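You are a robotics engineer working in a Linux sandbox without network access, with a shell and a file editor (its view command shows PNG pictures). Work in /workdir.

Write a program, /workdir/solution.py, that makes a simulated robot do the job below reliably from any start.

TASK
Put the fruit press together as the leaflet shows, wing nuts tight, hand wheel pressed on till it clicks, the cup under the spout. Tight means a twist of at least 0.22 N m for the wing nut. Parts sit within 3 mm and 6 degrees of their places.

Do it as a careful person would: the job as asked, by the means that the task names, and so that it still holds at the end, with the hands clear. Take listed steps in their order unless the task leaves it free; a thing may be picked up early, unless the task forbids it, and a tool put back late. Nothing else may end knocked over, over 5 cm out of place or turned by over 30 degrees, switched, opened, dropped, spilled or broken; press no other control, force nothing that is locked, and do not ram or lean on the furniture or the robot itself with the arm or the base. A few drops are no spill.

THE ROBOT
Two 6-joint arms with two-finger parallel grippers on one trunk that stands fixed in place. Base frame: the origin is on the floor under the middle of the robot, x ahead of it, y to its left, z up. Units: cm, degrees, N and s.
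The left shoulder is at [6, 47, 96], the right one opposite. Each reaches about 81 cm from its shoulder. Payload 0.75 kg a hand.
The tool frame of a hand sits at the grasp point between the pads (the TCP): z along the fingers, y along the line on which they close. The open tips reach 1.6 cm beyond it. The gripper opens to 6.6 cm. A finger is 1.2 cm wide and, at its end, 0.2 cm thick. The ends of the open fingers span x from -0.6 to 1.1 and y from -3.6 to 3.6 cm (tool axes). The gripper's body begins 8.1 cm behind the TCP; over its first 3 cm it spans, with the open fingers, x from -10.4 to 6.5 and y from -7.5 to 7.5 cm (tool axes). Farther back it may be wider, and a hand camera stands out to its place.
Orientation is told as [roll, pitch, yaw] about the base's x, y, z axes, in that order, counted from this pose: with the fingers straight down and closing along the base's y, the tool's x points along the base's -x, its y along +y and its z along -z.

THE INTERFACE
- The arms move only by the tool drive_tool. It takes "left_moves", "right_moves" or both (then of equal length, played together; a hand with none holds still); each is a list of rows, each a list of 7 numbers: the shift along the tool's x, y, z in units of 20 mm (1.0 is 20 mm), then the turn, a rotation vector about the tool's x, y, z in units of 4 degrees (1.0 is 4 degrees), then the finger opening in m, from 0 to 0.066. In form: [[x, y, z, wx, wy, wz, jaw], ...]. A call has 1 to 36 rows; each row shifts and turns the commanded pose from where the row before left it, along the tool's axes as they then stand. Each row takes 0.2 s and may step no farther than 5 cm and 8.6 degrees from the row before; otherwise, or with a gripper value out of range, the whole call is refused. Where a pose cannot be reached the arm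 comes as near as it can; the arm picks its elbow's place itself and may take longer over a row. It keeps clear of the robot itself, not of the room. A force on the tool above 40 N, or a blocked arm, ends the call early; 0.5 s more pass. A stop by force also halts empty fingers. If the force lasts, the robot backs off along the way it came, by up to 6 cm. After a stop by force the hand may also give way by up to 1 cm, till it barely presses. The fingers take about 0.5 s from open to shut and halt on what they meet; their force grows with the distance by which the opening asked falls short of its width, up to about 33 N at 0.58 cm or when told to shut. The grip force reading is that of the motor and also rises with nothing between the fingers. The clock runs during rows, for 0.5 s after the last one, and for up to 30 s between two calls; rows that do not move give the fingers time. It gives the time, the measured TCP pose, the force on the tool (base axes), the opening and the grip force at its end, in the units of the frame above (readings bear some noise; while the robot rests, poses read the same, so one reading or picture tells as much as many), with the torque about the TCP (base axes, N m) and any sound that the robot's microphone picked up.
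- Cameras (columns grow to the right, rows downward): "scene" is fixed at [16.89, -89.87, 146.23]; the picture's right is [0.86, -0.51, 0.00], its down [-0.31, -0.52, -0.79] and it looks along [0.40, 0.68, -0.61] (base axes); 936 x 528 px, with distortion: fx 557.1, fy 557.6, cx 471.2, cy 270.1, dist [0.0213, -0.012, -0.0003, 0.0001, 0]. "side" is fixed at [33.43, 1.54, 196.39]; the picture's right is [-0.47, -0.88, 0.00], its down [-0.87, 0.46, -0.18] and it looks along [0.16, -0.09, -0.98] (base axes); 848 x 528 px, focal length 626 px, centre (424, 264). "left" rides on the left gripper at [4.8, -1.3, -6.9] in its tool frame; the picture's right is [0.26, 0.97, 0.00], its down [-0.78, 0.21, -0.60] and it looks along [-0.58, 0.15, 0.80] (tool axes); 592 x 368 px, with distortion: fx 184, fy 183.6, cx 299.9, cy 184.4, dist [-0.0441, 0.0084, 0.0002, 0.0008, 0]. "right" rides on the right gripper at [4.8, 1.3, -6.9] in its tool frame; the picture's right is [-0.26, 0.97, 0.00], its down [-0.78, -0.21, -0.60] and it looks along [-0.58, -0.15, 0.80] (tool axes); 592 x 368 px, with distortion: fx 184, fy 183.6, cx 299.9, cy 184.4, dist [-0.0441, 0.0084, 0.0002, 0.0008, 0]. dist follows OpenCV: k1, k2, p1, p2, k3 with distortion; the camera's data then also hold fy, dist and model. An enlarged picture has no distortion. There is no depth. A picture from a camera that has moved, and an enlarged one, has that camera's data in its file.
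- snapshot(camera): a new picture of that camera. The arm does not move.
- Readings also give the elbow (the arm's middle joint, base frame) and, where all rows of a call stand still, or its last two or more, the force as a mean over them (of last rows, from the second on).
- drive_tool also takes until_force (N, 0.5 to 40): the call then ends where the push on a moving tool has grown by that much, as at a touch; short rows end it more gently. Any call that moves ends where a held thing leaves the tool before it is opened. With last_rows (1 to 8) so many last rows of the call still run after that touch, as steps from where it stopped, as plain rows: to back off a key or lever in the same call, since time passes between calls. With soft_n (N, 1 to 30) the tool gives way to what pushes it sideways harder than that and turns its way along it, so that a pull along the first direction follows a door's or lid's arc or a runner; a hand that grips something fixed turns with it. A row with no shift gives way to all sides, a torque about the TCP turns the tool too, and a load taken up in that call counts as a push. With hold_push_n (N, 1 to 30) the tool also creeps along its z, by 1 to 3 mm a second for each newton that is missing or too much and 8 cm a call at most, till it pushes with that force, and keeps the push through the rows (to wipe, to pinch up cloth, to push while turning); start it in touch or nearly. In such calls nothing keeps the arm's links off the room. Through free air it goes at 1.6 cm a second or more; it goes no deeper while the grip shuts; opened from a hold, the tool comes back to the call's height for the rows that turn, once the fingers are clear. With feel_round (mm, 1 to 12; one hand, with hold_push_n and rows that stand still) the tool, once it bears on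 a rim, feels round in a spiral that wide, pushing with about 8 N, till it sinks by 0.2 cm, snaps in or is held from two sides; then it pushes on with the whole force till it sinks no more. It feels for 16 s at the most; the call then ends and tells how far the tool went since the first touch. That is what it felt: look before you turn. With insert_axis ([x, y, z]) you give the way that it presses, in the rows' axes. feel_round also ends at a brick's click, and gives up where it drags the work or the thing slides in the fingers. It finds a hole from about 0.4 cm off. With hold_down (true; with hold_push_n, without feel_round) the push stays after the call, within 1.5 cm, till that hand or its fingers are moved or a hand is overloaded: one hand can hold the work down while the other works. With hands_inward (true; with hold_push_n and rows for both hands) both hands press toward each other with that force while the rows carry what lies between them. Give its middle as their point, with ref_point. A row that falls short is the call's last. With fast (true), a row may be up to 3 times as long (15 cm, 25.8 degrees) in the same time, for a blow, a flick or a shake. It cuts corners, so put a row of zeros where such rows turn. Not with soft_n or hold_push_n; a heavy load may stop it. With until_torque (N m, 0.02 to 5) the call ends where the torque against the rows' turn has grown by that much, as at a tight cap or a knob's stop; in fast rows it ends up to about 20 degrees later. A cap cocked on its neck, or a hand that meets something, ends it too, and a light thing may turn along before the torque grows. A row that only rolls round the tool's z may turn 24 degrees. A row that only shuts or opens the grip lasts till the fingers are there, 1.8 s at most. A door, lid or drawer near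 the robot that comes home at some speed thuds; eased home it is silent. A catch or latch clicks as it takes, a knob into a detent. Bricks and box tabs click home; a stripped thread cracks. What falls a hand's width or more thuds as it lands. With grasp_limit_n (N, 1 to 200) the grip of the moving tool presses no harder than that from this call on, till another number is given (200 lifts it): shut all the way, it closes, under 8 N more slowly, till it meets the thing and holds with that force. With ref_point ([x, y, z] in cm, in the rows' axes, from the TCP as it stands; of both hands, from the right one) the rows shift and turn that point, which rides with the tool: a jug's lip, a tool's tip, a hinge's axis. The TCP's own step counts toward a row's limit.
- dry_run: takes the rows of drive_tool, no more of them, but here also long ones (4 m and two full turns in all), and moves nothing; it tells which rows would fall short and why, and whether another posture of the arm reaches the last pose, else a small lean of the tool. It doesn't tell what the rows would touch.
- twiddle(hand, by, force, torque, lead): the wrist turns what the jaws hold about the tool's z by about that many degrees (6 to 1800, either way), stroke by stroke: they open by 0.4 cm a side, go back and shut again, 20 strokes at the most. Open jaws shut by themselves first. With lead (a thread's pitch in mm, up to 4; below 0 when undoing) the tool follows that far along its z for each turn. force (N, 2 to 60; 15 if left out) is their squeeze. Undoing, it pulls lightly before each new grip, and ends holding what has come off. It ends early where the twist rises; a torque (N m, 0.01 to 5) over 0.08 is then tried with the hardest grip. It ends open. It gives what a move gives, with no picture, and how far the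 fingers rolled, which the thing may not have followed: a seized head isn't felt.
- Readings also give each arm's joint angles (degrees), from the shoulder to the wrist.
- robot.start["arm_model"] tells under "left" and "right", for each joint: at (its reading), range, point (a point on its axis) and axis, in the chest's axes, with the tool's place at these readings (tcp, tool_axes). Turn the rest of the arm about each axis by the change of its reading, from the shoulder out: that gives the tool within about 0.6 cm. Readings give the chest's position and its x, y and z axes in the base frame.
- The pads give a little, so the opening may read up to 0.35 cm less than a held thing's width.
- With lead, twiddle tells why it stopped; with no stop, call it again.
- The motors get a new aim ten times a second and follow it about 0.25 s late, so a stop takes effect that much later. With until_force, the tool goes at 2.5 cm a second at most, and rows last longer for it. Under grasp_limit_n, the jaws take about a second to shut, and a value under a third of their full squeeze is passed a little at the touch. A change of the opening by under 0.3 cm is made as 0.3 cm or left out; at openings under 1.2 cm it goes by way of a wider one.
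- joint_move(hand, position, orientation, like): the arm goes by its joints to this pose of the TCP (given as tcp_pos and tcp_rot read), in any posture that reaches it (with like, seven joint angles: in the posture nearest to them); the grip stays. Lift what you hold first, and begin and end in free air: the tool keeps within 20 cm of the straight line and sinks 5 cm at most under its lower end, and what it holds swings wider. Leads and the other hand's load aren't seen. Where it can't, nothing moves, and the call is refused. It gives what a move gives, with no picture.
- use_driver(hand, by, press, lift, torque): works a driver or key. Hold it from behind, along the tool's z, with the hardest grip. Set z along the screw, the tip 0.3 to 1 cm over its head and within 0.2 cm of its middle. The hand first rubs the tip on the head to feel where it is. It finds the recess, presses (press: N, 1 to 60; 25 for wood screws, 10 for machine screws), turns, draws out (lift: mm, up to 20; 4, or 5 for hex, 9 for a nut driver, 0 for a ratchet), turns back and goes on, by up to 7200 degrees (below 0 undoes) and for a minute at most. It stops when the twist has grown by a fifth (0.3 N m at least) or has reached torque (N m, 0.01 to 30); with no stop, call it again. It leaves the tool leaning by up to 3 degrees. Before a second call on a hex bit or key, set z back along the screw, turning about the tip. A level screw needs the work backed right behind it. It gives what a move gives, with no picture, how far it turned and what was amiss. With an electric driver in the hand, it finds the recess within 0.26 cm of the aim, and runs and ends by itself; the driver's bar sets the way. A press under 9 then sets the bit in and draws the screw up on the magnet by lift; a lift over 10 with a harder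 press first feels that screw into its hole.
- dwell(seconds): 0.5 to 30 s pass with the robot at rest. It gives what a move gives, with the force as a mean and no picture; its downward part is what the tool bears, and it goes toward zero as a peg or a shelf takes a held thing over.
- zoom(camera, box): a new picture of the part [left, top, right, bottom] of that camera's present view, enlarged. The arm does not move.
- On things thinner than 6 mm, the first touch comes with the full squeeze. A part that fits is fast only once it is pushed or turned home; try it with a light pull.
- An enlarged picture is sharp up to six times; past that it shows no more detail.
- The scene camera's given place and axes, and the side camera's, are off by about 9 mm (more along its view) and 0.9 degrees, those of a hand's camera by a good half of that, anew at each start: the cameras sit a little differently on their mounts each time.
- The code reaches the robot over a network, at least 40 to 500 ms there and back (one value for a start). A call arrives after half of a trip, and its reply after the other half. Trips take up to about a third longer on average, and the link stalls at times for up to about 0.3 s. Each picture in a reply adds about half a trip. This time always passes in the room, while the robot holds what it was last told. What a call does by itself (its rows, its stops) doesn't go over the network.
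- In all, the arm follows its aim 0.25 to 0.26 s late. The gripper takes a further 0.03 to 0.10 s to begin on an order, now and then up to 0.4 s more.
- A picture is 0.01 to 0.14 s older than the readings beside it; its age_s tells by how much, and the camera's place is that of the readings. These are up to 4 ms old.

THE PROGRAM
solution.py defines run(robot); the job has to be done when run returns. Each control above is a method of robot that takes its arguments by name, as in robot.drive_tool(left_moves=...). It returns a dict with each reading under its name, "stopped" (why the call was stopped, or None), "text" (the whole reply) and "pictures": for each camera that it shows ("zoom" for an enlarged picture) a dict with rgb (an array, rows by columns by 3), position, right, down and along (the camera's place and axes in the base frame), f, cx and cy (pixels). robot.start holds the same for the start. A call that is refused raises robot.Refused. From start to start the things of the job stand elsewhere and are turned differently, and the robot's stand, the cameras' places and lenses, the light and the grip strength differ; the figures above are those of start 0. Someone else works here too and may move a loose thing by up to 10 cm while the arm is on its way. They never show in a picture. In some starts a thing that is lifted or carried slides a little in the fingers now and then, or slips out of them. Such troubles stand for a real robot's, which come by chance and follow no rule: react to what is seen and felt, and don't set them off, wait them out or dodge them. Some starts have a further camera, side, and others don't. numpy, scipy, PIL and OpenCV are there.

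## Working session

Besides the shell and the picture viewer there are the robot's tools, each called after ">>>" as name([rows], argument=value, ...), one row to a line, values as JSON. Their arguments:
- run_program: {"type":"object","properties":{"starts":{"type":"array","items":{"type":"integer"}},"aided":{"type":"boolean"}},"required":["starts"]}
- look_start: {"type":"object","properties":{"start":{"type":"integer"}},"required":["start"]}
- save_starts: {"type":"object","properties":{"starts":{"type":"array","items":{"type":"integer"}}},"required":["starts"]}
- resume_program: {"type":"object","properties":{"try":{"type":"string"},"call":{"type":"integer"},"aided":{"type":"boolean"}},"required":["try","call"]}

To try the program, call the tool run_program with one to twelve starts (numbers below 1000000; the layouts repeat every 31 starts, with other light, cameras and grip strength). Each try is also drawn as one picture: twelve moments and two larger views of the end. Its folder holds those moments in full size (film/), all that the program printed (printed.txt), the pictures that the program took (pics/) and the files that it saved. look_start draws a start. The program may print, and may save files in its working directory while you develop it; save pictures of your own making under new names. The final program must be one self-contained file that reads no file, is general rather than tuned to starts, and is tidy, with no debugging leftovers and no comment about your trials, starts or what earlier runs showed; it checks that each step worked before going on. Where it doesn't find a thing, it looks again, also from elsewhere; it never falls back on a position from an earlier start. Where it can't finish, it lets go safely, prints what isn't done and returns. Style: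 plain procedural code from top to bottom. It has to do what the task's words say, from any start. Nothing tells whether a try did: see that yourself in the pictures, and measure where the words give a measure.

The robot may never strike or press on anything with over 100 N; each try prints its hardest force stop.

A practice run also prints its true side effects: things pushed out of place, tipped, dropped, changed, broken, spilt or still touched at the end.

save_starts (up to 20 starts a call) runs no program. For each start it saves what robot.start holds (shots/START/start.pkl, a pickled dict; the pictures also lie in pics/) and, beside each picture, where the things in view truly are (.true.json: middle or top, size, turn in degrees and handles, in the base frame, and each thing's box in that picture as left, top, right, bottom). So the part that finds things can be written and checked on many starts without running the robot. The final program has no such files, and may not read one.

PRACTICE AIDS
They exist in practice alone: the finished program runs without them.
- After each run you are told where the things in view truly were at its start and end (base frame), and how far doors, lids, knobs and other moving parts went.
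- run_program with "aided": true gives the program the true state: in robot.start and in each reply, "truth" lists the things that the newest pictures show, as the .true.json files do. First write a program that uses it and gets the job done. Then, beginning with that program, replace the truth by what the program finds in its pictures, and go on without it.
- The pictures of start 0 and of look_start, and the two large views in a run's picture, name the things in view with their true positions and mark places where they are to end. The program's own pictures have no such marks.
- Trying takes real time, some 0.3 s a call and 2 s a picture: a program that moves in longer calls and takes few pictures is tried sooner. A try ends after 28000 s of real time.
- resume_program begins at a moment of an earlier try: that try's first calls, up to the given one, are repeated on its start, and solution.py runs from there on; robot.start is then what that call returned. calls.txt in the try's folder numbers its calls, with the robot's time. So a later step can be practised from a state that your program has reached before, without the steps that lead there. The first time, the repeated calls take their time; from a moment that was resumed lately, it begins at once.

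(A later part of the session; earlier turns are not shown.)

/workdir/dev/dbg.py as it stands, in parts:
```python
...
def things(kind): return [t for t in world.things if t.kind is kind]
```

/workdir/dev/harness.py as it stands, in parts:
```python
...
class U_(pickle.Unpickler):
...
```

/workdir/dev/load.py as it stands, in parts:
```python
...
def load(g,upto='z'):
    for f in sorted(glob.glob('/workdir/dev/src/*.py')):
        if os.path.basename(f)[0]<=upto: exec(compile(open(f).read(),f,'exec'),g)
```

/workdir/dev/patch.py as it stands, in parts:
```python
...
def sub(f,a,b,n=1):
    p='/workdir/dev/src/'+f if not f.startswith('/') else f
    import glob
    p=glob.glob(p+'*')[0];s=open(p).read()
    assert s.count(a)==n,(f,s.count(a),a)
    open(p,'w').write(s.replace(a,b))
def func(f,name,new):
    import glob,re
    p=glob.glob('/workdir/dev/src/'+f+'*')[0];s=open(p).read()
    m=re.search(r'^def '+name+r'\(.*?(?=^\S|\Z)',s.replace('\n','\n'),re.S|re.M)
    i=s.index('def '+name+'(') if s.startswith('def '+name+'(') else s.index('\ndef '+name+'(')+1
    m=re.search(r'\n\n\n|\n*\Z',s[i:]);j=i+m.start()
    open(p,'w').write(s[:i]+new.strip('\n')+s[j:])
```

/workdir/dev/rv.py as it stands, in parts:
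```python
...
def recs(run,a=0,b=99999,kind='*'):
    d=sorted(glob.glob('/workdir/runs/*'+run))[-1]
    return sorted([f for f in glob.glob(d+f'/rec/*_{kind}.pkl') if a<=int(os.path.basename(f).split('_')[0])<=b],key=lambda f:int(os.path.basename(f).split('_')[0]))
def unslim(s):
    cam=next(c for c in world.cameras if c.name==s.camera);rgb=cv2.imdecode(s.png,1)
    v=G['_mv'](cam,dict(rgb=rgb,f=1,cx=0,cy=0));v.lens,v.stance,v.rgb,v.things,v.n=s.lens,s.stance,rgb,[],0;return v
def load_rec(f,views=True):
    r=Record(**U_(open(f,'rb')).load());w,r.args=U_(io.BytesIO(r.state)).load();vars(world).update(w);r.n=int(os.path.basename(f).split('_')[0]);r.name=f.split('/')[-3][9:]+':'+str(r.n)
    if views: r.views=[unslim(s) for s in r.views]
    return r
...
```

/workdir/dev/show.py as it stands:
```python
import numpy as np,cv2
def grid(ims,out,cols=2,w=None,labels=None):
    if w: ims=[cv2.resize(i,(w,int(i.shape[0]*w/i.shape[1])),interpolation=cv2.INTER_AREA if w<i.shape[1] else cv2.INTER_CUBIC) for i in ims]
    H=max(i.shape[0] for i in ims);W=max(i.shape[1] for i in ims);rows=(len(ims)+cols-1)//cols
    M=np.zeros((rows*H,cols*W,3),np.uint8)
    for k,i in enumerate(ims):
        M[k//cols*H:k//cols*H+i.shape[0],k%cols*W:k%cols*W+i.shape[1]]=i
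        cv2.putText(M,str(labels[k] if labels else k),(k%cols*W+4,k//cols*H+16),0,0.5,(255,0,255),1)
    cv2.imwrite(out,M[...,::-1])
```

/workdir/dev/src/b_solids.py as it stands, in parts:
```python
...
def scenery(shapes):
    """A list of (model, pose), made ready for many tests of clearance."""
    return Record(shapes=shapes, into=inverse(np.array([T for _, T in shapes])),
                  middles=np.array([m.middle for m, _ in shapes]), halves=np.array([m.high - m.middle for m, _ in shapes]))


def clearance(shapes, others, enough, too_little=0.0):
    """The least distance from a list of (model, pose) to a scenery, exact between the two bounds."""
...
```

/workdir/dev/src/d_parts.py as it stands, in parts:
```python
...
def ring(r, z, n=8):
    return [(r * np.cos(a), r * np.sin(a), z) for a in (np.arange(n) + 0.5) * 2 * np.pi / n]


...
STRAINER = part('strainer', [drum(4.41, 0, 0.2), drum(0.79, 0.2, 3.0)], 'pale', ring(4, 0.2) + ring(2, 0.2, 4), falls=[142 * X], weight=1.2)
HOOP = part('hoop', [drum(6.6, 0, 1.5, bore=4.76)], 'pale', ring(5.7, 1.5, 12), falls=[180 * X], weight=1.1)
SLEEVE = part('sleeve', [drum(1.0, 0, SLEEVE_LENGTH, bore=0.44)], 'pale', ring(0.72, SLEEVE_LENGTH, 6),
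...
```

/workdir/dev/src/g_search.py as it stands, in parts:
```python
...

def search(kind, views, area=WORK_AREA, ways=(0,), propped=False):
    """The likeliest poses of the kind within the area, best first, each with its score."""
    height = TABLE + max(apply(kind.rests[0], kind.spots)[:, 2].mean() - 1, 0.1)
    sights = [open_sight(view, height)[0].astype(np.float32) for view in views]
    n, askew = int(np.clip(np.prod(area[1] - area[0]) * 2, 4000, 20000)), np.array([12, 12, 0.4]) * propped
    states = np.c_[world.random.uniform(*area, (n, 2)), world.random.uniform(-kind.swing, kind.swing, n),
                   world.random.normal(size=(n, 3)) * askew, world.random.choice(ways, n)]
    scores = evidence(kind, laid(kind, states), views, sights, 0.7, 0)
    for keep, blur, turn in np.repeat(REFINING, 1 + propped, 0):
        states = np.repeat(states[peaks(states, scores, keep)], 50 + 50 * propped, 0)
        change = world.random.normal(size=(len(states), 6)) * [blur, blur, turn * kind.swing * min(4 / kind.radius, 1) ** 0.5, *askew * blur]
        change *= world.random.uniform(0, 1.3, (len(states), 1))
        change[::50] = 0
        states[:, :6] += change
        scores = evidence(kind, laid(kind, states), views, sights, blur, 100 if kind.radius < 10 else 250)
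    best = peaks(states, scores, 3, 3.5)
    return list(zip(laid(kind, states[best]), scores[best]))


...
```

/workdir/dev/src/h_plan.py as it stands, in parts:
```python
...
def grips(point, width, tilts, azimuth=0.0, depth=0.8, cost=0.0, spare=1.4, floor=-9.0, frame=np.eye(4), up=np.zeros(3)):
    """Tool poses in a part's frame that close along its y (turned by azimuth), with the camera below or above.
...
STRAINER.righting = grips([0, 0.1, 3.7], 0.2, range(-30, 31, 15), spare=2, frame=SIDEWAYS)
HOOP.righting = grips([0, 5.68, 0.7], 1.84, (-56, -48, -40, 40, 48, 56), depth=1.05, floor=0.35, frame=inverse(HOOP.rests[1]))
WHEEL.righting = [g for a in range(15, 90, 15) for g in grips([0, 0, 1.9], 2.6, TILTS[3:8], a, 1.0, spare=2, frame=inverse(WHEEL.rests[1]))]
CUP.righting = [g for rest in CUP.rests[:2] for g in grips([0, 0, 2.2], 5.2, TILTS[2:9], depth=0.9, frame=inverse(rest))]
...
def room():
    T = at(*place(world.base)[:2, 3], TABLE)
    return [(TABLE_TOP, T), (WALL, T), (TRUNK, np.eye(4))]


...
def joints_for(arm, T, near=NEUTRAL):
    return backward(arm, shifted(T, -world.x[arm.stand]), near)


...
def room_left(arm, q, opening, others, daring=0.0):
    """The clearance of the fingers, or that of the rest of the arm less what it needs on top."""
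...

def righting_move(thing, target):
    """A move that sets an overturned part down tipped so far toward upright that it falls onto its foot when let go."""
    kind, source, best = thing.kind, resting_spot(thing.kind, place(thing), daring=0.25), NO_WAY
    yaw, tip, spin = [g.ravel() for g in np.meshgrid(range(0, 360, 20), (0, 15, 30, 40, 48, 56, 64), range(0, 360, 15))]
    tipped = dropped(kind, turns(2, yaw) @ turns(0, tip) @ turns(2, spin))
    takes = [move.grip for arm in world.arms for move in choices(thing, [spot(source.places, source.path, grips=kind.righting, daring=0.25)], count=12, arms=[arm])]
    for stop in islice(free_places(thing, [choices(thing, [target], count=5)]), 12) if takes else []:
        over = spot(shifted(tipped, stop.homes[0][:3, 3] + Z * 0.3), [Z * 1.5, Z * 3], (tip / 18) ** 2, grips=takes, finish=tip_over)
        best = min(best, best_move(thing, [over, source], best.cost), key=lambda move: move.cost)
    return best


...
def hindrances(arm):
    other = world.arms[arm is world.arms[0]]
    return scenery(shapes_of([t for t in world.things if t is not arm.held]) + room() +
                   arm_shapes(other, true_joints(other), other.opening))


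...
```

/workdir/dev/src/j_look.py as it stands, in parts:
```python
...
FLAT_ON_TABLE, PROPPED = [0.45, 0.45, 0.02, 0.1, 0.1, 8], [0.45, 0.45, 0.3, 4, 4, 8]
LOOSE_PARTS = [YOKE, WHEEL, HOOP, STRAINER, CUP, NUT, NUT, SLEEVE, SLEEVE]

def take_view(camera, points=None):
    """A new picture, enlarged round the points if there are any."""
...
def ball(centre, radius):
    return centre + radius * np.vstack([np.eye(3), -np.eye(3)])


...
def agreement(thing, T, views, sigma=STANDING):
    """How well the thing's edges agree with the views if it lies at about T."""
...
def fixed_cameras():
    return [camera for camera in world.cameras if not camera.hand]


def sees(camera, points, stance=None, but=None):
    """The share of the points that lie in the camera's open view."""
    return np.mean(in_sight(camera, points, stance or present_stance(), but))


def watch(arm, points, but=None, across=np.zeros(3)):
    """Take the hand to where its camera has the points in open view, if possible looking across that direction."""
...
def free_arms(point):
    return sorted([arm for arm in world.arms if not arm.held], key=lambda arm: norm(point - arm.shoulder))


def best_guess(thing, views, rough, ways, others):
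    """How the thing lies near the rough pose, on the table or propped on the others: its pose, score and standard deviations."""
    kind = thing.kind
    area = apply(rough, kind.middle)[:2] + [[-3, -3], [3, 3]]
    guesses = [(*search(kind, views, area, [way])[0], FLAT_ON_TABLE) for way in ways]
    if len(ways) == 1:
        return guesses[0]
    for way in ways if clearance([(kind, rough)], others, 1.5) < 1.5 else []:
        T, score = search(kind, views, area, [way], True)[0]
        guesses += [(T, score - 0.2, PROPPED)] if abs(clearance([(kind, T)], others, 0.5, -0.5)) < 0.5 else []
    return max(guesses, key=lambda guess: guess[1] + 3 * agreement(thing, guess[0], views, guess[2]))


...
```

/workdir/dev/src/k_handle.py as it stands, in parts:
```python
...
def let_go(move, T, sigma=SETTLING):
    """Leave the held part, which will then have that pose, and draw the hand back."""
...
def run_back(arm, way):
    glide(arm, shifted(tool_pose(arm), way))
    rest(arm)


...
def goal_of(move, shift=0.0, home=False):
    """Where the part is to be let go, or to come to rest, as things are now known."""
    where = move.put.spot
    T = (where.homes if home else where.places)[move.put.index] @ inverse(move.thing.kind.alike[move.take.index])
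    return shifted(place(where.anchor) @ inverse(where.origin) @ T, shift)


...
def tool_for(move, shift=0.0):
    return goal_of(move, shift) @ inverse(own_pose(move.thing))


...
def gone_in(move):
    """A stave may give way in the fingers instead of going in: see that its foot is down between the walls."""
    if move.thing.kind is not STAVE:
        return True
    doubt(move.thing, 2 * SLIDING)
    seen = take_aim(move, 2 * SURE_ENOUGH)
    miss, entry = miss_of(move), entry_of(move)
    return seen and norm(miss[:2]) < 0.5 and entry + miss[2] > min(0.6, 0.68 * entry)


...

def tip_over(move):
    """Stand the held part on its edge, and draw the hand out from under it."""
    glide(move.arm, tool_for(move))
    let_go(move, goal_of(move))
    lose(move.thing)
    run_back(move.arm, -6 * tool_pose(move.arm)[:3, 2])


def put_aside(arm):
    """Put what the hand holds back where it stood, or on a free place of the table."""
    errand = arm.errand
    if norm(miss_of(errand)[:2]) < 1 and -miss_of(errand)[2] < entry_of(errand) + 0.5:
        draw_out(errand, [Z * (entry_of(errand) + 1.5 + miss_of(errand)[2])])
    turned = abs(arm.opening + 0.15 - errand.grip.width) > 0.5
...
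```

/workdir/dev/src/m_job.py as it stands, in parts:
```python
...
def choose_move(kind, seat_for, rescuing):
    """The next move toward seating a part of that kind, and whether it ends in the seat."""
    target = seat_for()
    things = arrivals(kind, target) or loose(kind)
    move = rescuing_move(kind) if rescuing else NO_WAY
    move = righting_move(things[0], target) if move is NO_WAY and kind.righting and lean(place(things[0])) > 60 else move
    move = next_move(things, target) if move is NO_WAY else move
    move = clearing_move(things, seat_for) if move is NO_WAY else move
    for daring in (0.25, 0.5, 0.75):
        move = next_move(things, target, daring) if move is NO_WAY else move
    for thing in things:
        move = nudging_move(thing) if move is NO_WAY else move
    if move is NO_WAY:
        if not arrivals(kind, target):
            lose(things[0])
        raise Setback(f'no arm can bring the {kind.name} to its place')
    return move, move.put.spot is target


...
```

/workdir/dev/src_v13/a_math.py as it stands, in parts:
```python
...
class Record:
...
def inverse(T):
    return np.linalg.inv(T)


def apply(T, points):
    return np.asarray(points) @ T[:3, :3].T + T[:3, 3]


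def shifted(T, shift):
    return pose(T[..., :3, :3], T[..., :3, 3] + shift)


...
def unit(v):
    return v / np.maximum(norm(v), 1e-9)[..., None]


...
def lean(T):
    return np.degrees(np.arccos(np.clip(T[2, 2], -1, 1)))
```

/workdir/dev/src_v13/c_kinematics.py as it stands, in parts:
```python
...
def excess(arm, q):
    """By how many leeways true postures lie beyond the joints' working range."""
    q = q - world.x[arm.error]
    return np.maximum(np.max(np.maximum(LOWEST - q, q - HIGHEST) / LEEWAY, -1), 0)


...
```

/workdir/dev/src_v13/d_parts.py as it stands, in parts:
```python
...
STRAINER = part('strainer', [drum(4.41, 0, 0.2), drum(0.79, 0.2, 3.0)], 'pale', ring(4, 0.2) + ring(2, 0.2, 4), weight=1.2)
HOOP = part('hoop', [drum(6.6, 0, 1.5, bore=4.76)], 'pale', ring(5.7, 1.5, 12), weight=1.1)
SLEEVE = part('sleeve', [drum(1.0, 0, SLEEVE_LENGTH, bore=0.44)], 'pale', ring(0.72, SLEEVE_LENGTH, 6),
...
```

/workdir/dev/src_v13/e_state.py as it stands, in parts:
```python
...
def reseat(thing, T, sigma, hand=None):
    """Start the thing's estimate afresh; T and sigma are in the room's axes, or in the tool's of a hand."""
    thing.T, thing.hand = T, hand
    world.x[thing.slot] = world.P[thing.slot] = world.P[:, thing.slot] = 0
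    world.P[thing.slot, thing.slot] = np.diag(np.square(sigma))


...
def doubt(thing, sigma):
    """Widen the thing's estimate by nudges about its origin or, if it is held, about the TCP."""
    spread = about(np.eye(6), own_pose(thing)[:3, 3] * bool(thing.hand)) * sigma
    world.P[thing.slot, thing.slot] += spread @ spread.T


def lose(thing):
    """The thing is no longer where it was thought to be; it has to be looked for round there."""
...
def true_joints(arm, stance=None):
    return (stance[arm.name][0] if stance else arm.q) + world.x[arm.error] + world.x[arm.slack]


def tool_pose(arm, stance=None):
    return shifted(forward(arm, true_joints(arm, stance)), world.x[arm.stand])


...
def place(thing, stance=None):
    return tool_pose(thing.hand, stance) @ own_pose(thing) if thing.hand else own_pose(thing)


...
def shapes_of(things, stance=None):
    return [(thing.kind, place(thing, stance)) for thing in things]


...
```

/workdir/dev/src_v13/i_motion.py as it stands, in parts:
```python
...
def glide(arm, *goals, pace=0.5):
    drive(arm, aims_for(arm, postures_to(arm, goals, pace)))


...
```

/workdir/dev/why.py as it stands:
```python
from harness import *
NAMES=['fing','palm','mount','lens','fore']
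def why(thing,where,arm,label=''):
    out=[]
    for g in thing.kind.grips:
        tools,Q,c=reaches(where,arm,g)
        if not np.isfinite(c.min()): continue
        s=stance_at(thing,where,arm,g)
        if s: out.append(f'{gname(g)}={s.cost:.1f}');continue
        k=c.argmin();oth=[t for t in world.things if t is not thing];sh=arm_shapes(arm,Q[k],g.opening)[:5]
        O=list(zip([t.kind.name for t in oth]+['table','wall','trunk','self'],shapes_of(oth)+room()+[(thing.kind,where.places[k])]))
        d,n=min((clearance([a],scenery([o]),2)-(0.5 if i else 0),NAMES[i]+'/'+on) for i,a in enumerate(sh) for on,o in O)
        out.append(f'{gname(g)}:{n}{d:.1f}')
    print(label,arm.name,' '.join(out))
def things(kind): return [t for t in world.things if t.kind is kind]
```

View /workdir/pics/m.jpg

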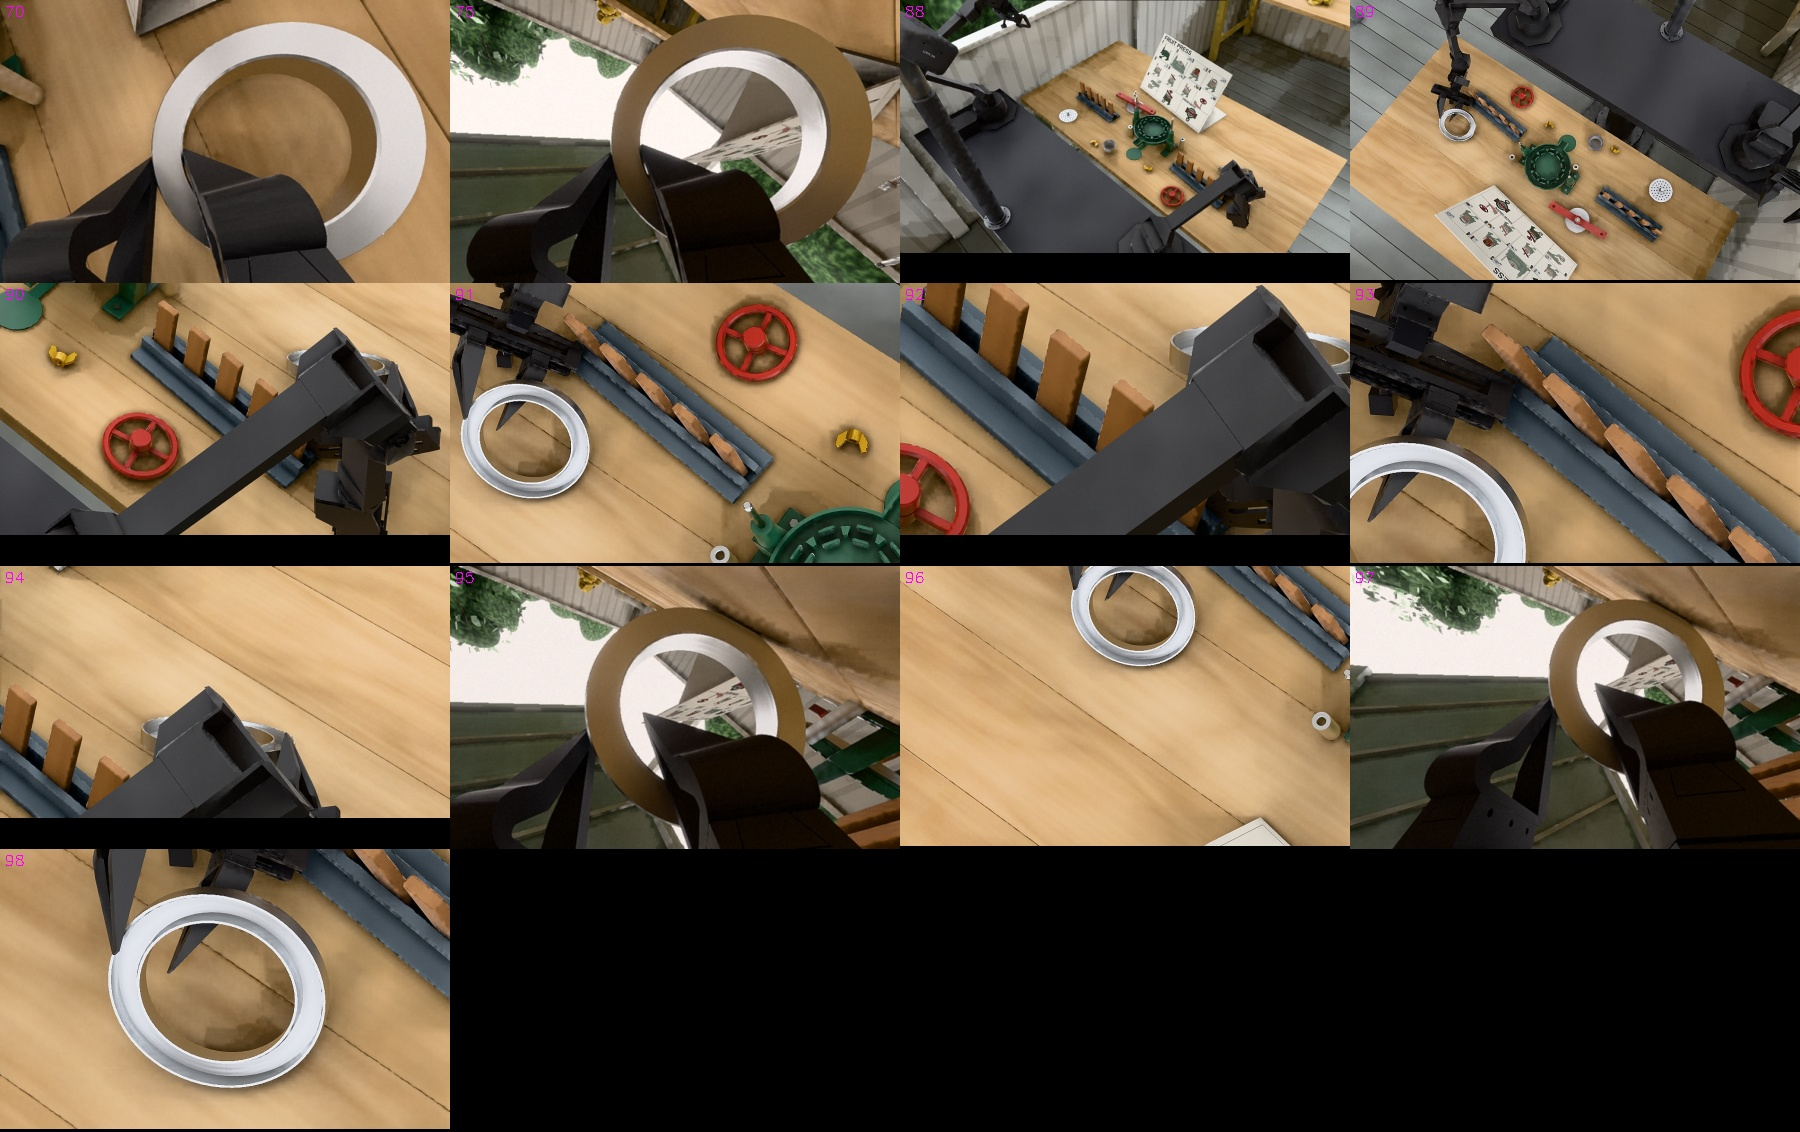

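```bash
cd /workdir/dev; cat > p36.py <<'E'
from patch import *
sub('d_',", ring(5.7, 1.5, 12), falls=[180 * X], weight=1.1)",", ring(5.7, 1.5, 12), weight=1.1)")
sub('h_',"HOOP.righting = grips([0, 5.68, 0.7], 1.84, (-56, -48, -40, 40, 48, 56), depth=1.05, floor=0.35, frame=inverse(HOOP.rests[1]))\n","")
sub('j_',"CUP, NUT, NUT, SLEEVE, SLEEVE]","CUP, SLEEVE, SLEEVE, NUT, NUT]")
E
cat patch.py; python p36.py; cat t_r.py; ls ../runs/064_start1011/rec/*find* | tr '\n' ' '; ls ../runs/06[45]*/rec/*find* | wc -l
```

```text
import sys
def sub(f,a,b,n=1):
    p='/workdir/dev/src/'+f if not f.startswith('/') else f
    import glob
    p=glob.glob(p+'*')[0];s=open(p).read()
    assert s.count(a)==n,(f,s.count(a),a)
    open(p,'w').write(s.replace(a,b))
def func(f,name,new):
    import glob,re
    p=glob.glob('/workdir/dev/src/'+f+'*')[0];s=open(p).read()
    m=re.search(r'^def '+name+r'\(.*?(?=^\S|\Z)',s.replace('\n','\n'),re.S|re.M)
    i=s.index('def '+name+'(') if s.startswith('def '+name+'(') else s.index('\ndef '+name+'(')+1
    m=re.search(r'\n\n\n|\n*\Z',s[i:]);j=i+m.start()
    open(p,'w').write(s[:i]+new.strip('\n')+s[j:])
from why import *
import time
DEV.log=open('/dev/null','w')
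restore('/workdir/runs/060_start1019/ck_48.pkl')
for kind,way,p in ((WHEEL,1,(42,-25)),(HOOP,1,(65,-27)),(STRAINER,1,(40,34)),(CUP,1,(38,-22)),(CUP,2,(38,-22)),(YOKE,1,(62,35))):
    t=things(kind)[0];T0=place(t)
    for yaw in (0,100,200):
        reseat(t,at(*p,TABLE,yaw)@kind.rests[way],STANDING);t0=time.time()
        m=righting_move(t,kind.seat())
        if m is NO_WAY: print(kind.name,way,yaw,'none',round(time.time()-t0));continue
        P=m.put.spot.places[m.put.index];print(kind.name,way,yaw,m.arm.name,gname(m.grip),round(m.cost,1),'tip',round(lean(P)),P[:3,3],'tool',(P@m.grip.T)[:3,2],round(time.time()-t0))
    reseat(t,T0,STANDING)
../runs/064_start1011/rec/2559_find.pkl ../runs/064_start1011/rec/2820_find.pkl ../runs/064_start1011/rec/3338_find.pkl 12
```

```bash
cd /workdir/dev; cat src/i_motion.py src/l_fasten.py
```

```text
# ---------------------------------------------------------------- moving the arms
# The joints are soft: a command has to lead its joint by the sag and, the way it moves, by the friction.

def call(control, **arguments):
    try:
        reply = getattr(world.robot, control)(**arguments)
    except world.robot.Refused:
        raise Setback('the robot refused a move')
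    if 'out of reach' in reply['text']:
        reply['stopped'] = 'out of reach'
    for arm in world.arms:
        q = read_joints(arm, reply)
        loosen(arm, np.abs(q - arm.q))
        arm.q, arm.opening = q, reply[arm.name + '_finger_gap']
    return reply


def bracing(arm, q, force, lever=np.zeros(3)):
    """How far the commands have to lead the joints for the tool to give that force at that lever from the TCP."""
    return np.degrees(np.degrees(force @ about(jacobian(arm, q), lever)[:3]) / 100 / STIFFNESS)


def sag_and_friction(arm, q):
    T = forward(arm, q)
    r = norm((T[:3, 3] - 14 * T[:3, 2] - arm.shoulder)[:2])
    load = bracing(arm, q, Z * arm.held.kind.weight) if arm.held else 0
    return np.array([0, -0.024 * r, -0.7, 0, -0.15, 0]) + load, np.array([0.25, 0.0145 * r, 0.45, 0.3, 0.35, 0.3])


def follow_up(arm, aim, reply):
    """Note the new command. After a stop the robot has set its own, which is known only roughly."""
    if np.abs(aim - arm.q).max() > 90:
        aim = backward(arm, forward(arm, aim), arm.q)
    arm.aim, arm.astray = (arm.q + 0.75 * sag_and_friction(arm, arm.q)[0], True) if reply['stopped'] else (aim, arm.astray)
    thing = arm.held
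    if thing and (arm.opening < 0.08 < arm.width - 0.3 or 'left the tool' in reply['text'] and arm.opening < 0.08):
        lose(thing)
        raise Setback(f'the {thing.kind.name} slipped out of the fingers')
    if thing and abs(arm.opening - arm.width) > 0.45:
        arm.width = arm.opening
        raise Setback(f'the {thing.kind.name} has turned in the fingers')


def swing_to(arm, aim):
    """Go by the joints; this also makes the command known exactly."""
    T = forward(arm, aim)
    angles = Rotation.from_matrix(T[:3, :3] @ FINGERS_DOWN).as_euler('xyz', degrees=True)
    reply = call('joint_move', hand=arm.name, position=T[:3, 3].tolist(), orientation=angles.tolist(),
                 like=np.insert(aim * arm.mirror, 2, 0).tolist())
    arm.astray = False
    follow_up(arm, aim, reply)


def stepped(arm, a, b):
    """Commands that lead from a to b, at most a row apart."""
    step = gap(forward(arm, a), forward(arm, b))
    if norm(step[:3]) < 4.8 and norm(step[3:]) < 8.3 and np.abs(b - a).max() < 30:
        return [b]
    return stepped(arm, a, (a + b) / 2) + stepped(arm, (a + b) / 2, b)


def drive(arm, aims, may_stop=False, **options):
    """Send the command through these postures, a row for each, or more rows where the way is long."""
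    path = [arm.aim]
    for aim in np.clip(aims, *END_STOPS):
        path += stepped(arm, path[-1], aim)
    for some in np.array_split(path[1:], 1 + (len(path) - 2) // 36):
        poses = forward(arm, np.vstack([arm.aim, some]))
        rows = [[*step[:3, 3] / 2, *rotvec(step[:3, :3]) / 4, arm.jaw / 100] for step in inverse(poses[:-1]) @ poses[1:]]
        reply = call('drive_tool', **{arm.name + '_moves': np.array(rows).tolist()}, **options)
        follow_up(arm, some[-1], reply)
        if reply['stopped'] and not may_stop:
            raise Bump('the arm met something on its way')
        if reply['stopped']:
            break
    return reply


def aims_for(arm, postures):
    """The commands that bring the joints through these true postures."""
    last = true_joints(arm)
    unseen, aims = last - arm.q - arm.bias, []
    lead = arm.aim - arm.q - arm.bias - sag_and_friction(arm, arm.q)[0]
    for q in postures:
        sag, friction = sag_and_friction(arm, q)
        lead = np.clip(lead + 4 * (q - last), -friction, friction)
        aims.append(q - unseen + sag + lead)
        last = q
    return np.array(aims)


def run_up(arm, goal, way):
    """Draw back along way and come to the goal afresh, so that every joint's friction acts the same each time."""
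    q = joints_for(arm, goal, true_joints(arm))
    back = joints_for(arm, shifted(goal, way), q) - q
    back = np.where(back < 0, -1, 1) * np.maximum(np.abs(back), 0.2)
    sag, friction = sag_and_friction(arm, q)
    aim, lead = q - true_joints(arm) + arm.q + sag + arm.bias, -np.sign(back) * friction
    drive(arm, [aim + back * share - lead for share in (0.7, 1, 1)] + [aim + back * share + lead for share in np.linspace(1, 0, 6)])


def correction(arm, miss, point):
    """The turn of the joints that makes up for a miss of that point of the hand."""
    J = about(jacobian(arm, arm.q), point - tool_pose(arm)[:3, 3]) * np.array([[5], [5], [5], [1], [1], [1]])
    return np.linalg.solve(J.T @ J + 0.05 * np.eye(6), J.T @ (miss * [5, 5, 5, 1, 1, 1]))


def learn(arm, miss, point):
    bias = arm.bias + correction(arm, miss, point)
    arm.bias = bias * 3.5 / max(np.abs(bias).max(), 3.5)


def rest(arm):
    return drive(arm, [arm.q + sag_and_friction(arm, arm.q)[0] + arm.bias] * 2)


def postures_to(arm, goals, pace):
    """Postures along straight lines through the tool poses, at most pace apart."""
    q, T, postures = true_joints(arm), tool_pose(arm), []
    for goal in goals:
        step = gap(T, goal)
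        n = 1 + int(max(norm(step[:3]) / pace, norm(step[3:]) / 4))
        for k in range(n):
            q = joints_for(arm, nudged(T, step * (k + 1) / n), q)
            postures.append(q)
        T = goal
    if np.abs(np.diff([true_joints(arm)] + postures, axis=0)).max() > 100:
        raise Setback('the wrist would have to turn over')
    return postures


def glide(arm, *goals, pace=0.5):
    drive(arm, aims_for(arm, postures_to(arm, goals, pace)))


def set_jaws(arm, opening, **options):
    arm.jaw = opening
    drive(arm, [arm.q + sag_and_friction(arm, arm.q)[0] + arm.bias] * 3, **options)


def shut(arm, force=200):
    """Close the jaws while the arm keeps its command, and any push that goes with it."""
    arm.jaw = 0
    return drive(arm, [arm.aim] * 5, True, grasp_limit_n=force)


def easing(n):
    """Shares of a way for n rows that begin and end slowly."""
    shares = np.cumsum(np.minimum(np.minimum(np.arange(n), np.arange(n)[::-1]) * 0.4 + 0.3, 1))
    return shares / shares[-1]


def sweep(arm, stops):
    """Go through the postures by the joints, easing into and out of each. One row leaps over the straight wrist.
    Tells whether the arm got there."""
    postures = [true_joints(arm)]
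    for stop in stops:
        path = joint_path(postures[-1], stop, 60)
        steps = np.array([gap(A, B) for A, B in zip(forward(arm, path[:-1]), forward(arm, path[1:]))])
        length = np.r_[0, np.cumsum(np.max([norm(steps[:, :3]) / 4.2, norm(steps[:, 3:]) / 7.2, np.abs(np.diff(path, axis=0)).max(1) / 12], 0))]
        postures.extend(np.array([np.interp(easing(int(length[-1]) + 3) * length[-1], length, angles) for angles in path.T]).T)
    arm.bias, aims = np.zeros(6), [arm.aim]
    for aim in aims_for(arm, postures[1:]):
        leap = np.copysign(LEAP, aim[4])
        bends = [-leap, leap] * int(aims[-1][4] * leap < 0) + [max(aim[4], leap, key=abs)]
        aims += [np.r_[aim[:4], bend, aim[5]] for bend in bends]
    stopped = drive(arm, aims[1:], True)['stopped']
    if stopped and stopped != 'out of reach':
        raise Bump('the arm met something on its way')
    return not stopped and np.abs(true_joints(arm) - stops[-1]).max() < 20


def travel(arm, goal):
    """Take the arm out into the open, and on to the open air next to the goal."""
    for _ in range(4):
        others = hindrances(arm)
        start = open_air(arm, true_joints(arm), others)
        stops = route(arm, start, open_air(arm, goal, others), others)
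        if np.abs(start - true_joints(arm)).max() > 0.01:
            glide(arm, tool_at(arm, start), pace=0.8)
        if arm.astray:
            with suppress(Setback):
                swing_to(arm, np.clip(arm.q + sag_and_friction(arm, arm.q)[0], LOWEST, HIGHEST))
        if not stops or sweep(arm, stops):
            return
    raise Setback('the arm took another posture')


def other_arm(arm):
    return world.arms[arm is world.arms[0]]


def parked(arm):
    return np.abs(arm.q - PARK).max() < 5


def park(arm):
    if not parked(arm):
        travel(arm, PARK + world.x[arm.error])


# ---------------------------------------------------------------- wing nuts and hand wheel
# A nut is turned by the level hand, which swings about the post and takes a new grip for each stroke.

PILOT, PITCH, NUT_TRAVEL, WING_HEIGHT = 0.13, 0.125, 0.92, 1.7
MOST_TWIST, ENOUGH_TWIST, PRYING_TWIST, SLIPPING_TWIST, FIRST_TURN = 0.7, 0.42, 0.27, 0.2, 66


def post_top(side):
    return place(world.base) @ at(0, side * POST_Y, POST_TOP)


def level_tool(side, azimuth, height):
    """The tool that reaches past the post from that side, its pads that high over the post's top."""
    R = turns(2, azimuth + 180) @ turns(1, 90)
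    return post_top(side) @ pose(R, Z * height - R @ [PAD_X_OFFSET, 0, -0.4])


def azimuth_of(arm):
    return heading(place(world.base)[:3, :3].T @ -tool_pose(arm)[:3, 2]) % 360


def swing_range(arm, side):
    """The least and the greatest azimuth from which the level hand can work at the post."""
    others = scenery(shapes_of([t for t in world.things if t.kind is not NUT and not t.hand]) + room())
    middle, ends = heading(apply(inverse(post_top(side)), arm.shoulder)) % 360, []
    for sign in (-1, 1):
        reach, q = 0, NEUTRAL
        while reach < 66:
            q = joints_for(arm, level_tool(side, middle + sign * (reach + 2), 0.85), q)
            if strain(arm, q) == np.inf or room_left(arm, q, 5.2, others) < TIGHT:
                break
            reach += 2
        ends.append(middle + sign * reach)
    return ends


def nut_arm(side):
    return max(world.arms, key=lambda arm: np.ptp(swing_range(arm, side)) + side * arm.shoulder[1] / 4)


def nut_seat(side=1):
    return seat(at(0, side * POST_Y, POST_TOP - PILOT), ROUND, PILOT, grips=NUT.square_grips, finish=lambda move: start_thread(move, side),
                swings=[about_post(side, share * FIRST_TURN) for share in (1 / 3, 2 / 3, 1)])


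def about_post(side, turn):
    """The motion that screws a nut that far down the post."""
    return post_top(side) @ at(yaw=-turn) @ inverse(post_top(side))


def start_thread(move, side):
    """Turn the held nut on the post's tip, pressing lightly; a pull tells whether the thread has taken."""
    arm = move.arm
    arc = [shifted(about_post(side, turn) @ tool_pose(arm), -0.4 * Z) for turn in np.linspace(0, FIRST_TURN, 24)]
    glide(arm, *arc)
    down = tool_pose(arm)
    glide(arm, shifted(down, Z * 0.9))
    if tool_pose(arm)[2, 3] - down[2, 3] < 0.35:
        move.put.spot.homes = about_post(side, FIRST_TURN) @ np.array(move.put.spot.homes)
        return True
    glide(arm, *[shifted(T, Z * 1.3) for T in arc[::-1]])
    return False


def swing(arm, side, azimuth, height, jaw, **options):
    """Swing the level hand about the post, or about the nut where it has hold of it; tells the twist that the arm then reads."""
    start, postures = azimuth_of(arm), [true_joints(arm)]
    meant = level_tool(side, start, height)
    drawn = meant[:3, :3] @ ((inverse(meant) @ tool_pose(arm))[:3, 3] * [0, 1, 0.5]) * (0.2 < arm.opening < 4)
    for share in easing(int(abs(azimuth - start) / 7.2) + 3):
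        postures.append(joints_for(arm, shifted(level_tool(side, start + (azimuth - start) * share, height), drawn), postures[-1]))
    arm.jaw = jaw
    reply = drive(arm, aims_for(arm, postures[1:]), jaw == 0, **options)
    if reply['stopped']:
        return np.inf if 'torque' in reply['stopped'] else np.nan
    return reply[arm.name + '_ft_torque'][2]


def take_hold(arm, side, azimuth, level):
    """Swing the open hand back and shut it on the nut. What it misses after a stop tells the command that the robot has set."""
    goal, hub = level_tool(side, azimuth, level), apply(post_top(side), Z * level)
    for attempt in range(8):
        swing(arm, side, azimuth, level, 5.2)
        miss = gap(tool_pose(arm), goal)
        if arm.astray:
            arm.aim, arm.astray = arm.aim - correction(arm, miss, hub), False
        else:
            learn(arm, 0.5 * miss, hub)
        if norm(miss[:3]) < 0.45 + 0.1 * attempt and not shut(arm, 22)['stopped'] and arm.opening > 0.3:
            return True
        set_jaws(arm, 5.2, may_stop=True, grasp_limit_n=200)
        swing(arm, side, azimuth - 25, level, 5.2)
    return False


def stroke(arm, side, level, steps, idle):
    """Turn the held nut step by step. Tells 1 if it resists and pries the jaws apart, or 0.5 if they slip on the tips of its wings,
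    and the twist. A twist in the last step alone may come from the hand brushing the spindle."""
    narrowest, slipping = arm.opening, False
    for azimuth, readings in zip(steps, idle):
        reading = swing(arm, side, azimuth, level, 0, grasp_limit_n=200 if arm.opening > 1.6 else 22, until_torque=MOST_TWIST)
        twist, narrowest = reading - np.median(readings), min(narrowest, arm.opening)
        if arm.opening > 1.35 and (twist > PRYING_TWIST and arm.opening > narrowest + 0.3 or twist > ENOUGH_TWIST and azimuth > steps[-1]):
            return 1, min(twist, MOST_TWIST)
        if not twist < ENOUGH_TWIST:
            break
        if slipping and twist > SLIPPING_TWIST:
            return 0.5, twist
        slipping = arm.opening > 2.9 and twist > SLIPPING_TWIST
        readings += [reading] if twist < SLIPPING_TWIST else []
    return 0, 0.0


def tighten(arm, nut, side, allowance):
    """Run the nut down stroke by stroke until the twist has grown well over that of the idle swing, and see that it is down on the yoke."""
    low, high = swing_range(arm, side)
    steps, proof = np.linspace(high, low, 2 + int((high - low) / 15))[1:], 0
    depth = post_top(side)[2, 3] - place(nut)[2, 3]
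    park(other_arm(arm))
    set_jaws(arm, 5.2, may_stop=True, grasp_limit_n=200)
    tool = level_tool(side, (low + high) / 2, WING_HEIGHT - depth)
    near(arm, tool, -4.5 * tool[:3, 2], NEUTRAL)
    glide(arm, shifted(tool, -4.5 * tool[:3, 2]), tool)
    swing(arm, side, high, WING_HEIGHT - depth, 5.2)
    idle = [[swing(arm, side, azimuth, WING_HEIGHT - depth, 5.2)] for azimuth in steps]
    for _ in range(48):
        if proof >= 1 or not take_hold(arm, side, high, WING_HEIGHT - depth):
            break
        over_hub = arm.opening < 0.7
        more, twist = stroke(arm, side, WING_HEIGHT - depth, steps, idle)
        proof += more
        depth = NUT_TRAVEL if proof else min(depth + PITCH * ((0.5 if high - low > 105 else 0.25) + over_hub), NUT_TRAVEL)
        reseat(nut, post_top(side) @ at(z=-depth, yaw=azimuth_of(arm) + 90 * (arm.opening > 2.9)), [0.05, 0.05, 0.25, 1, 1, 15])
        if proof:
            rest(arm)
        set_jaws(arm, 5.2, may_stop=True, grasp_limit_n=200)
    run_back(arm, -4.5 * tool_pose(arm)[:3, 2])
    arm.astray = True
    inspect(nut, [0, 0, 0.3, 0, 0, 20])
    depth = post_top(side)[2, 3] - place(nut)[2, 3]
    if proof < 1 or depth < NUT_TRAVEL - allowance:
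        raise Setback('the wing nut is still loose')
    print(f'a wing nut is tight: {twist:.2f} N m, {10 * depth:.1f} mm down its post')


def wheel_seat():
    yoke = next((thing for thing in world.things if thing.kind is YOKE and thing.seated), None)
    return seat(at(z=PIN_FOOT + YOKE_HOME * (not yoke)), WHEEL.alike, PIN_TOP - PIN_FOOT, anchor=yoke, finish=press_home)


def press_home(move):
    """Push the held wheel down, harder and harder until it clicks, righting any tilt and sideways push on the way."""
    arm, hub = move.arm, place(move.thing)[:3, 3]
    reply = rest(arm)
    start, upright = arm.aim, tool_pose(arm)
    for force in np.minimum(np.arange(4, 46, 2.5), 36):
        surplus = (reply[arm.name + '_ft_force'] - Z * force) * [0.5, 0.5, 0.9]
        tilt = gap(tool_pose(arm), upright) * [0, 0, 0, 1, 1, 1]
        aim = arm.aim + bracing(arm, arm.q, surplus, hub - upright[:3, 3]) + correction(arm, tilt, hub)
        reply = drive(arm, np.linspace(arm.aim, aim, 4)[[1, 2, 3, 3]], True)
        clicked = 'snap' in reply['text'] or 'click' in reply['text']
        if clicked or reply['stopped']:
            break
    drive(arm, np.linspace(arm.aim, start, 7), True)
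    if clicked:
        print('the hand wheel has clicked')
    return clicked
```

```bash
cd /workdir/dev; cat > t_way.py <<'E'
from rv import *
import time
def guesses(thing,views,rough):
    kind=thing.kind;out=[]
    area=apply(rough,kind.middle)[:2]+[[-3,-3],[3,3]]
    for way in range(len(kind.rests)):
        T,s=search(kind,views,area,[way])[0];out.append((s,agreement(thing,T,views,FLAT_ON_TABLE)))
    return ' | '.join(f's{s:.2f} a{a:.2f} ={s+3*a:.2f}' for s,a in out)
if sys.argv[1]=='find':
  for f in recs('064_start1011',kind='find')+recs('064_start1014',kind='find')+recs('065_start1025',kind='find')+recs('065_start1020',kind='find')+recs('065_start1022',kind='find'):
    r=load_rec(f);t=r.args[0];given=[unslim(s) for s in r.given]
    if not t.kind.righting: continue
    R=search(t.kind,given,*r.args[1:])
    print(r.name,t.kind.name,r.result,[v.camera.name for v in r.views],[(T[:3,3].round(1),round(lean(T)),round(s,2)) for T,s in R[:2]],[ (x['centre'],x.get('tilt')) for x in r.truth if t.kind.name in x['name']])
    print('   ',guesses(t,r.views[:3],R[0][0]))
    for v in r.views[:3]: print('      ',v.camera.name,guesses(t,[v],R[0][0]))
else:
  for run in sys.argv[2:]:
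    done=set()
    for f in recs(run,kind='look'):
        if os.path.getsize(f)<1000: continue
        r=Record(**U_(open(f,'rb')).load())
        if 'grasp' not in r.stack: continue
        r=load_rec(f,False);t=r.args[0]
        if not t.kind or not t.kind.righting or t.kind.name in done or not r.views or place(t)[2,3]>75: continue
        done.add(t.kind.name);r.views=[unslim(s) for s in r.views];world.x=r.after[0];T=place(t);world.things.remove(t)
        print(r.name,t.kind.name,[v.camera.name for v in r.views],guesses(t,r.views,T),flush=True)
E
timeout 500 python t_way.py find & timeout 500 python t_way.py look 064_start1012 064_start1017 064_start1020 064_start1022 064_start1024 > /tmp/way.txt; wait; cat /tmp/way.txt
```

```text
1011:2559 wheel True ['scene', 'side'] [(array([ 54.2, -25.2,  74. ]), 0, np.float64(0.99)), (array([ 55.3, -31.1,  74. ]), 0, np.float64(0.28))] []
    s1.18 a0.70 =3.28 | s1.73 a0.83 =4.21
       scene s1.00 a0.70 =3.09 | s1.30 a0.83 =3.80
       side s1.66 a0.74 =3.88 | s1.62 a0.78 =3.97
1011:2820 wheel True ['scene', 'right', 'left', 'side'] [(array([ 45.7, -21.2,  74. ]), 0, np.float64(0.87)), (array([ 47.1, -24.6,  74. ]), 0, np.float64(0.3))] []
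    s1.02 a0.63 =2.90 | s1.44 a0.85 =4.00
       scene s1.41 a0.73 =3.60 | s1.44 a0.82 =3.91
       right s1.35 a0.79 =3.74 | s1.90 a0.89 =4.55
       left s0.84 a0.63 =2.72 | s1.32 a0.81 =3.74
1011:3338 wheel True ['scene', 'right'] [(array([ 47.8, -13.6,  74. ]), 0, np.float64(0.8)), (array([ 52.7, -15.9,  74. ]), 0, np.float64(0.37))] []
    s0.80 a0.71 =2.94 | s1.53 a0.87 =4.14
       scene s1.23 a0.69 =3.29 | s1.31 a0.82 =3.77
       right s0.91 a0.52 =2.47 | s1.68 a0.90 =4.37
1012:48 strainer ['left'] s1.10 a0.70 =3.22 | s0.63 a0.20 =1.24
1012:697 yoke ['left'] s0.21 a0.30 =1.11 | s0.29 a0.49 =1.77 | s0.33 a0.47 =1.75
1012:1251 wheel ['right'] s0.96 a0.78 =3.30 | s0.59 a0.53 =2.18
1012:1312 cup ['right'] s1.10 a0.82 =3.57 | s0.60 a0.25 =1.34 | s0.54 a0.24 =1.27
1017:58 strainer ['left'] s1.48 a0.81 =3.89 | s0.62 a0.30 =1.51
1017:795 yoke ['left'] s0.58 a0.72 =2.74 | s0.54 a0.25 =1.30 | s0.41 a0.30 =1.31
1017:1355 wheel ['right'] s1.28 a0.78 =3.63 | s0.65 a0.33 =1.63
1017:1402 cup ['left'] s1.25 a0.73 =3.43 | s0.75 a0.65 =2.69 | s0.75 a0.26 =1.53
1020:54 strainer ['left'] s1.21 a0.75 =3.47 | s0.60 a0.35 =1.64
1020:696 yoke ['left'] s0.69 a0.80 =3.08 | s0.65 a0.16 =1.14 | s0.72 a0.26 =1.50
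1020:1161 wheel ['right'] s0.79 a0.78 =3.13 | s0.69 a0.34 =1.70
1020:1210 cup ['left'] s1.37 a0.82 =3.82 | s1.01 a0.96 =3.87 | s0.59 a0.23 =1.26
1022:52 strainer ['left'] s1.44 a0.79 =3.82 | s0.46 a0.23 =1.15
1022:678 yoke ['left'] s0.94 a0.83 =3.42 | s0.70 a0.20 =1.29 | s0.83 a0.21 =1.47
1022:1164 wheel ['right'] s1.34 a0.77 =3.66 | s0.73 a0.52 =2.29
1022:1215 cup ['right'] s1.20 a0.89 =3.87 | s0.74 a0.74 =2.97 | s0.64 a0.36 =1.72
1024:55 strainer ['left'] s0.85 a0.75 =3.09 | s0.54 a0.58 =2.26
1024:640 yoke ['left'] s0.59 a0.89 =3.27 | s0.46 a0.20 =1.05 | s0.53 a0.16 =1.00
1024:1118 wheel ['right'] s1.30 a0.77 =3.60 | s0.61 a0.49 =2.08
1024:1170 cup ['left'] s1.41 a0.82 =3.88 | s0.89 a0.59 =2.66 | s0.49 a0.25 =1.25
```

```bash
cd /workdir/dev; grep -n "class " -A2 src/a_math.py; head -20 src/a_math.py; cat > p37.py <<'E'
from patch import *
sub('j_',"""    return max(guesses, key=lambda guess: guess[1] + 3 * agreement(thing, guess[0], views, guess[2]))""",
"""    return max(guesses, key=lambda guess: guess[1] + 3 * agreement(thing, guess[0], views, guess[2]) - 0.3 * overturned(kind, guess[0]))""")
func('j_','find','''
def confirm(thing, rough, ways):
    """Take a close look at what may be the thing. If it is, it joins the world's things."""
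    kind, others = thing.kind, scenery(shapes_of(world.things))
    frame = ball(apply(rough, kind.middle), kind.radius + 2.5)
    shares = [sees(camera, apply(rough, kind.spots)) for camera in world.cameras]
    close = [take_view(camera, frame) for camera, share in zip(world.cameras, shares) if share > min(0.7, max(shares) - 0.1) > 0.25]
    if not close:
        return False
    T, score, sigma = best_guess(thing, close, rough, ways, others)
    before, wary = (world.x, world.P.copy()), len(ways) > 1 and not kind.righting
    reseat(thing, T, sigma)
    world.things.append(thing)
    verdicts = [fit(thing, view, (0.6 if view.camera.hand else 0.5) if wary else 0.42) for view in close]
    if score > 0.55 and verdicts.count(True) >= max(verdicts.count(False), 1) and clearance(shapes_of([thing]), others, 0, -0.33) > -0.33:
        return True
    world.things.pop()
    world.x, world.P = before
    return False


def find(thing, views, area=WORK_AREA, ways=None):
    """Search the views for the thing, which lies in one of these ways. A hand's camera comes to look where the fixed ones leave doubt."""
    for T, score in search(thing.kind, views, area, ways or (0,)):
        if score < 0.35:
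            break
        spots = apply(T, thing.kind.spots)
        if not any(sees(arm.camera, spots) > 0.7 for arm in world.arms):
            if not ways and any(sees(camera, spots) > 0.7 for camera in fixed_cameras()) and confirm(thing, T, (0,)):
                return True
            any(watch(arm, spots) for arm in free_arms(T[:3, 3]))
        if confirm(thing, T, ways or (0,)):
            return True
    return False
'''.replace("ways=None","ways=(0,)").replace("ways or (0,)","ways").replace("if not ways and","if len(ways) == 1 and").replace("confirm(thing, T, (0,))","confirm(thing, T, ways)"))
sub('h_','''def righting_move(thing, target):''','''def overturned(kind, T):
    return bool(kind.righting) and lean(T) > 60


def righting_move(thing, target):''')
sub('m_',"kind.righting and lean(place(things[0])) > 60 else","overturned(kind, place(things[0])) else")
func('k_','tip_over','''
def tip_over(move):
    """Stand the held part on its edge, and draw the hand out from under it as far as there is room."""
    arm = move.arm
    glide(arm, tool_for(move))
    let_go(move, goal_of(move))
    lose(move.thing)
    T, others = tool_pose(arm), hindrances(arm)
    ways = np.outer(np.arange(1, 7), unit(T[:3, 2] * [-1, -1, 0]))
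    free = [excess(arm, q) == 0 and room_left(arm, q, arm.opening, others) > 0.5 for q in joints_for(arm, shifted(T, ways), true_joints(arm))]
    if free[0]:
        run_back(arm, ways[np.argmin(free + [False]) - 1])
''')
sub('k_',"min(0.6, 0.68 * entry)","min(0.6, 0.62 * entry)")
E
python p37.py; grep -n "0.62 \* entry" src/k_handle.py; grep -n "Surprise\|Bump" src/*.py
```

```text
17:class Record:
18-    def __init__(self, **fields):
19-        vars(self).update(fields)
--
22:class Setback(Exception):
23-    """A step that did not work and may be tried again."""
24-
--
26:class Surprise(Setback):
27-    """A part that is not where it was thought to be."""
28-
--
30:class Bump(Setback):
31-    """A move that the robot stopped."""
32-
"""Put the fruit press together: strainer, staves, hoop, sleeves, yoke, wing nuts, hand wheel and cup, in that order.

The parts are found by fitting models of them to the pictures. Each is grasped, measured in the fingers against its seat,
lowered by feel and then looked at. A step that did not work is planned anew from what the cameras show.
"""
from contextlib import suppress
from functools import lru_cache, partial
from itertools import chain, islice, permutations

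import cv2
import numpy as np
from scipy.spatial.transform import Rotation

cv2.setNumThreads(1)


class Record:
    def __init__(self, **fields):
        vars(self).update(fields)

214:    return seen and norm(miss[:2]) < 0.5 and entry + miss[2] > min(0.6, 0.62 * entry)
src/a_math.py:26:class Surprise(Setback):
src/a_math.py:30:class Bump(Setback):
src/i_motion.py:75:            raise Bump('the arm met something on its way')
src/i_motion.py:171:        raise Bump('the arm met something on its way')
src/k_handle.py:90:            raise Surprise(f'the {thing.kind.name} is not where it was')
src/k_handle.py:92:            raise Surprise(f'the {thing.kind.name} has shifted')
src/k_handle.py:222:        with suppress(Bump):
src/m_job.py:120:            world.failures += [move] if move and not isinstance(setback, Surprise) else []
```

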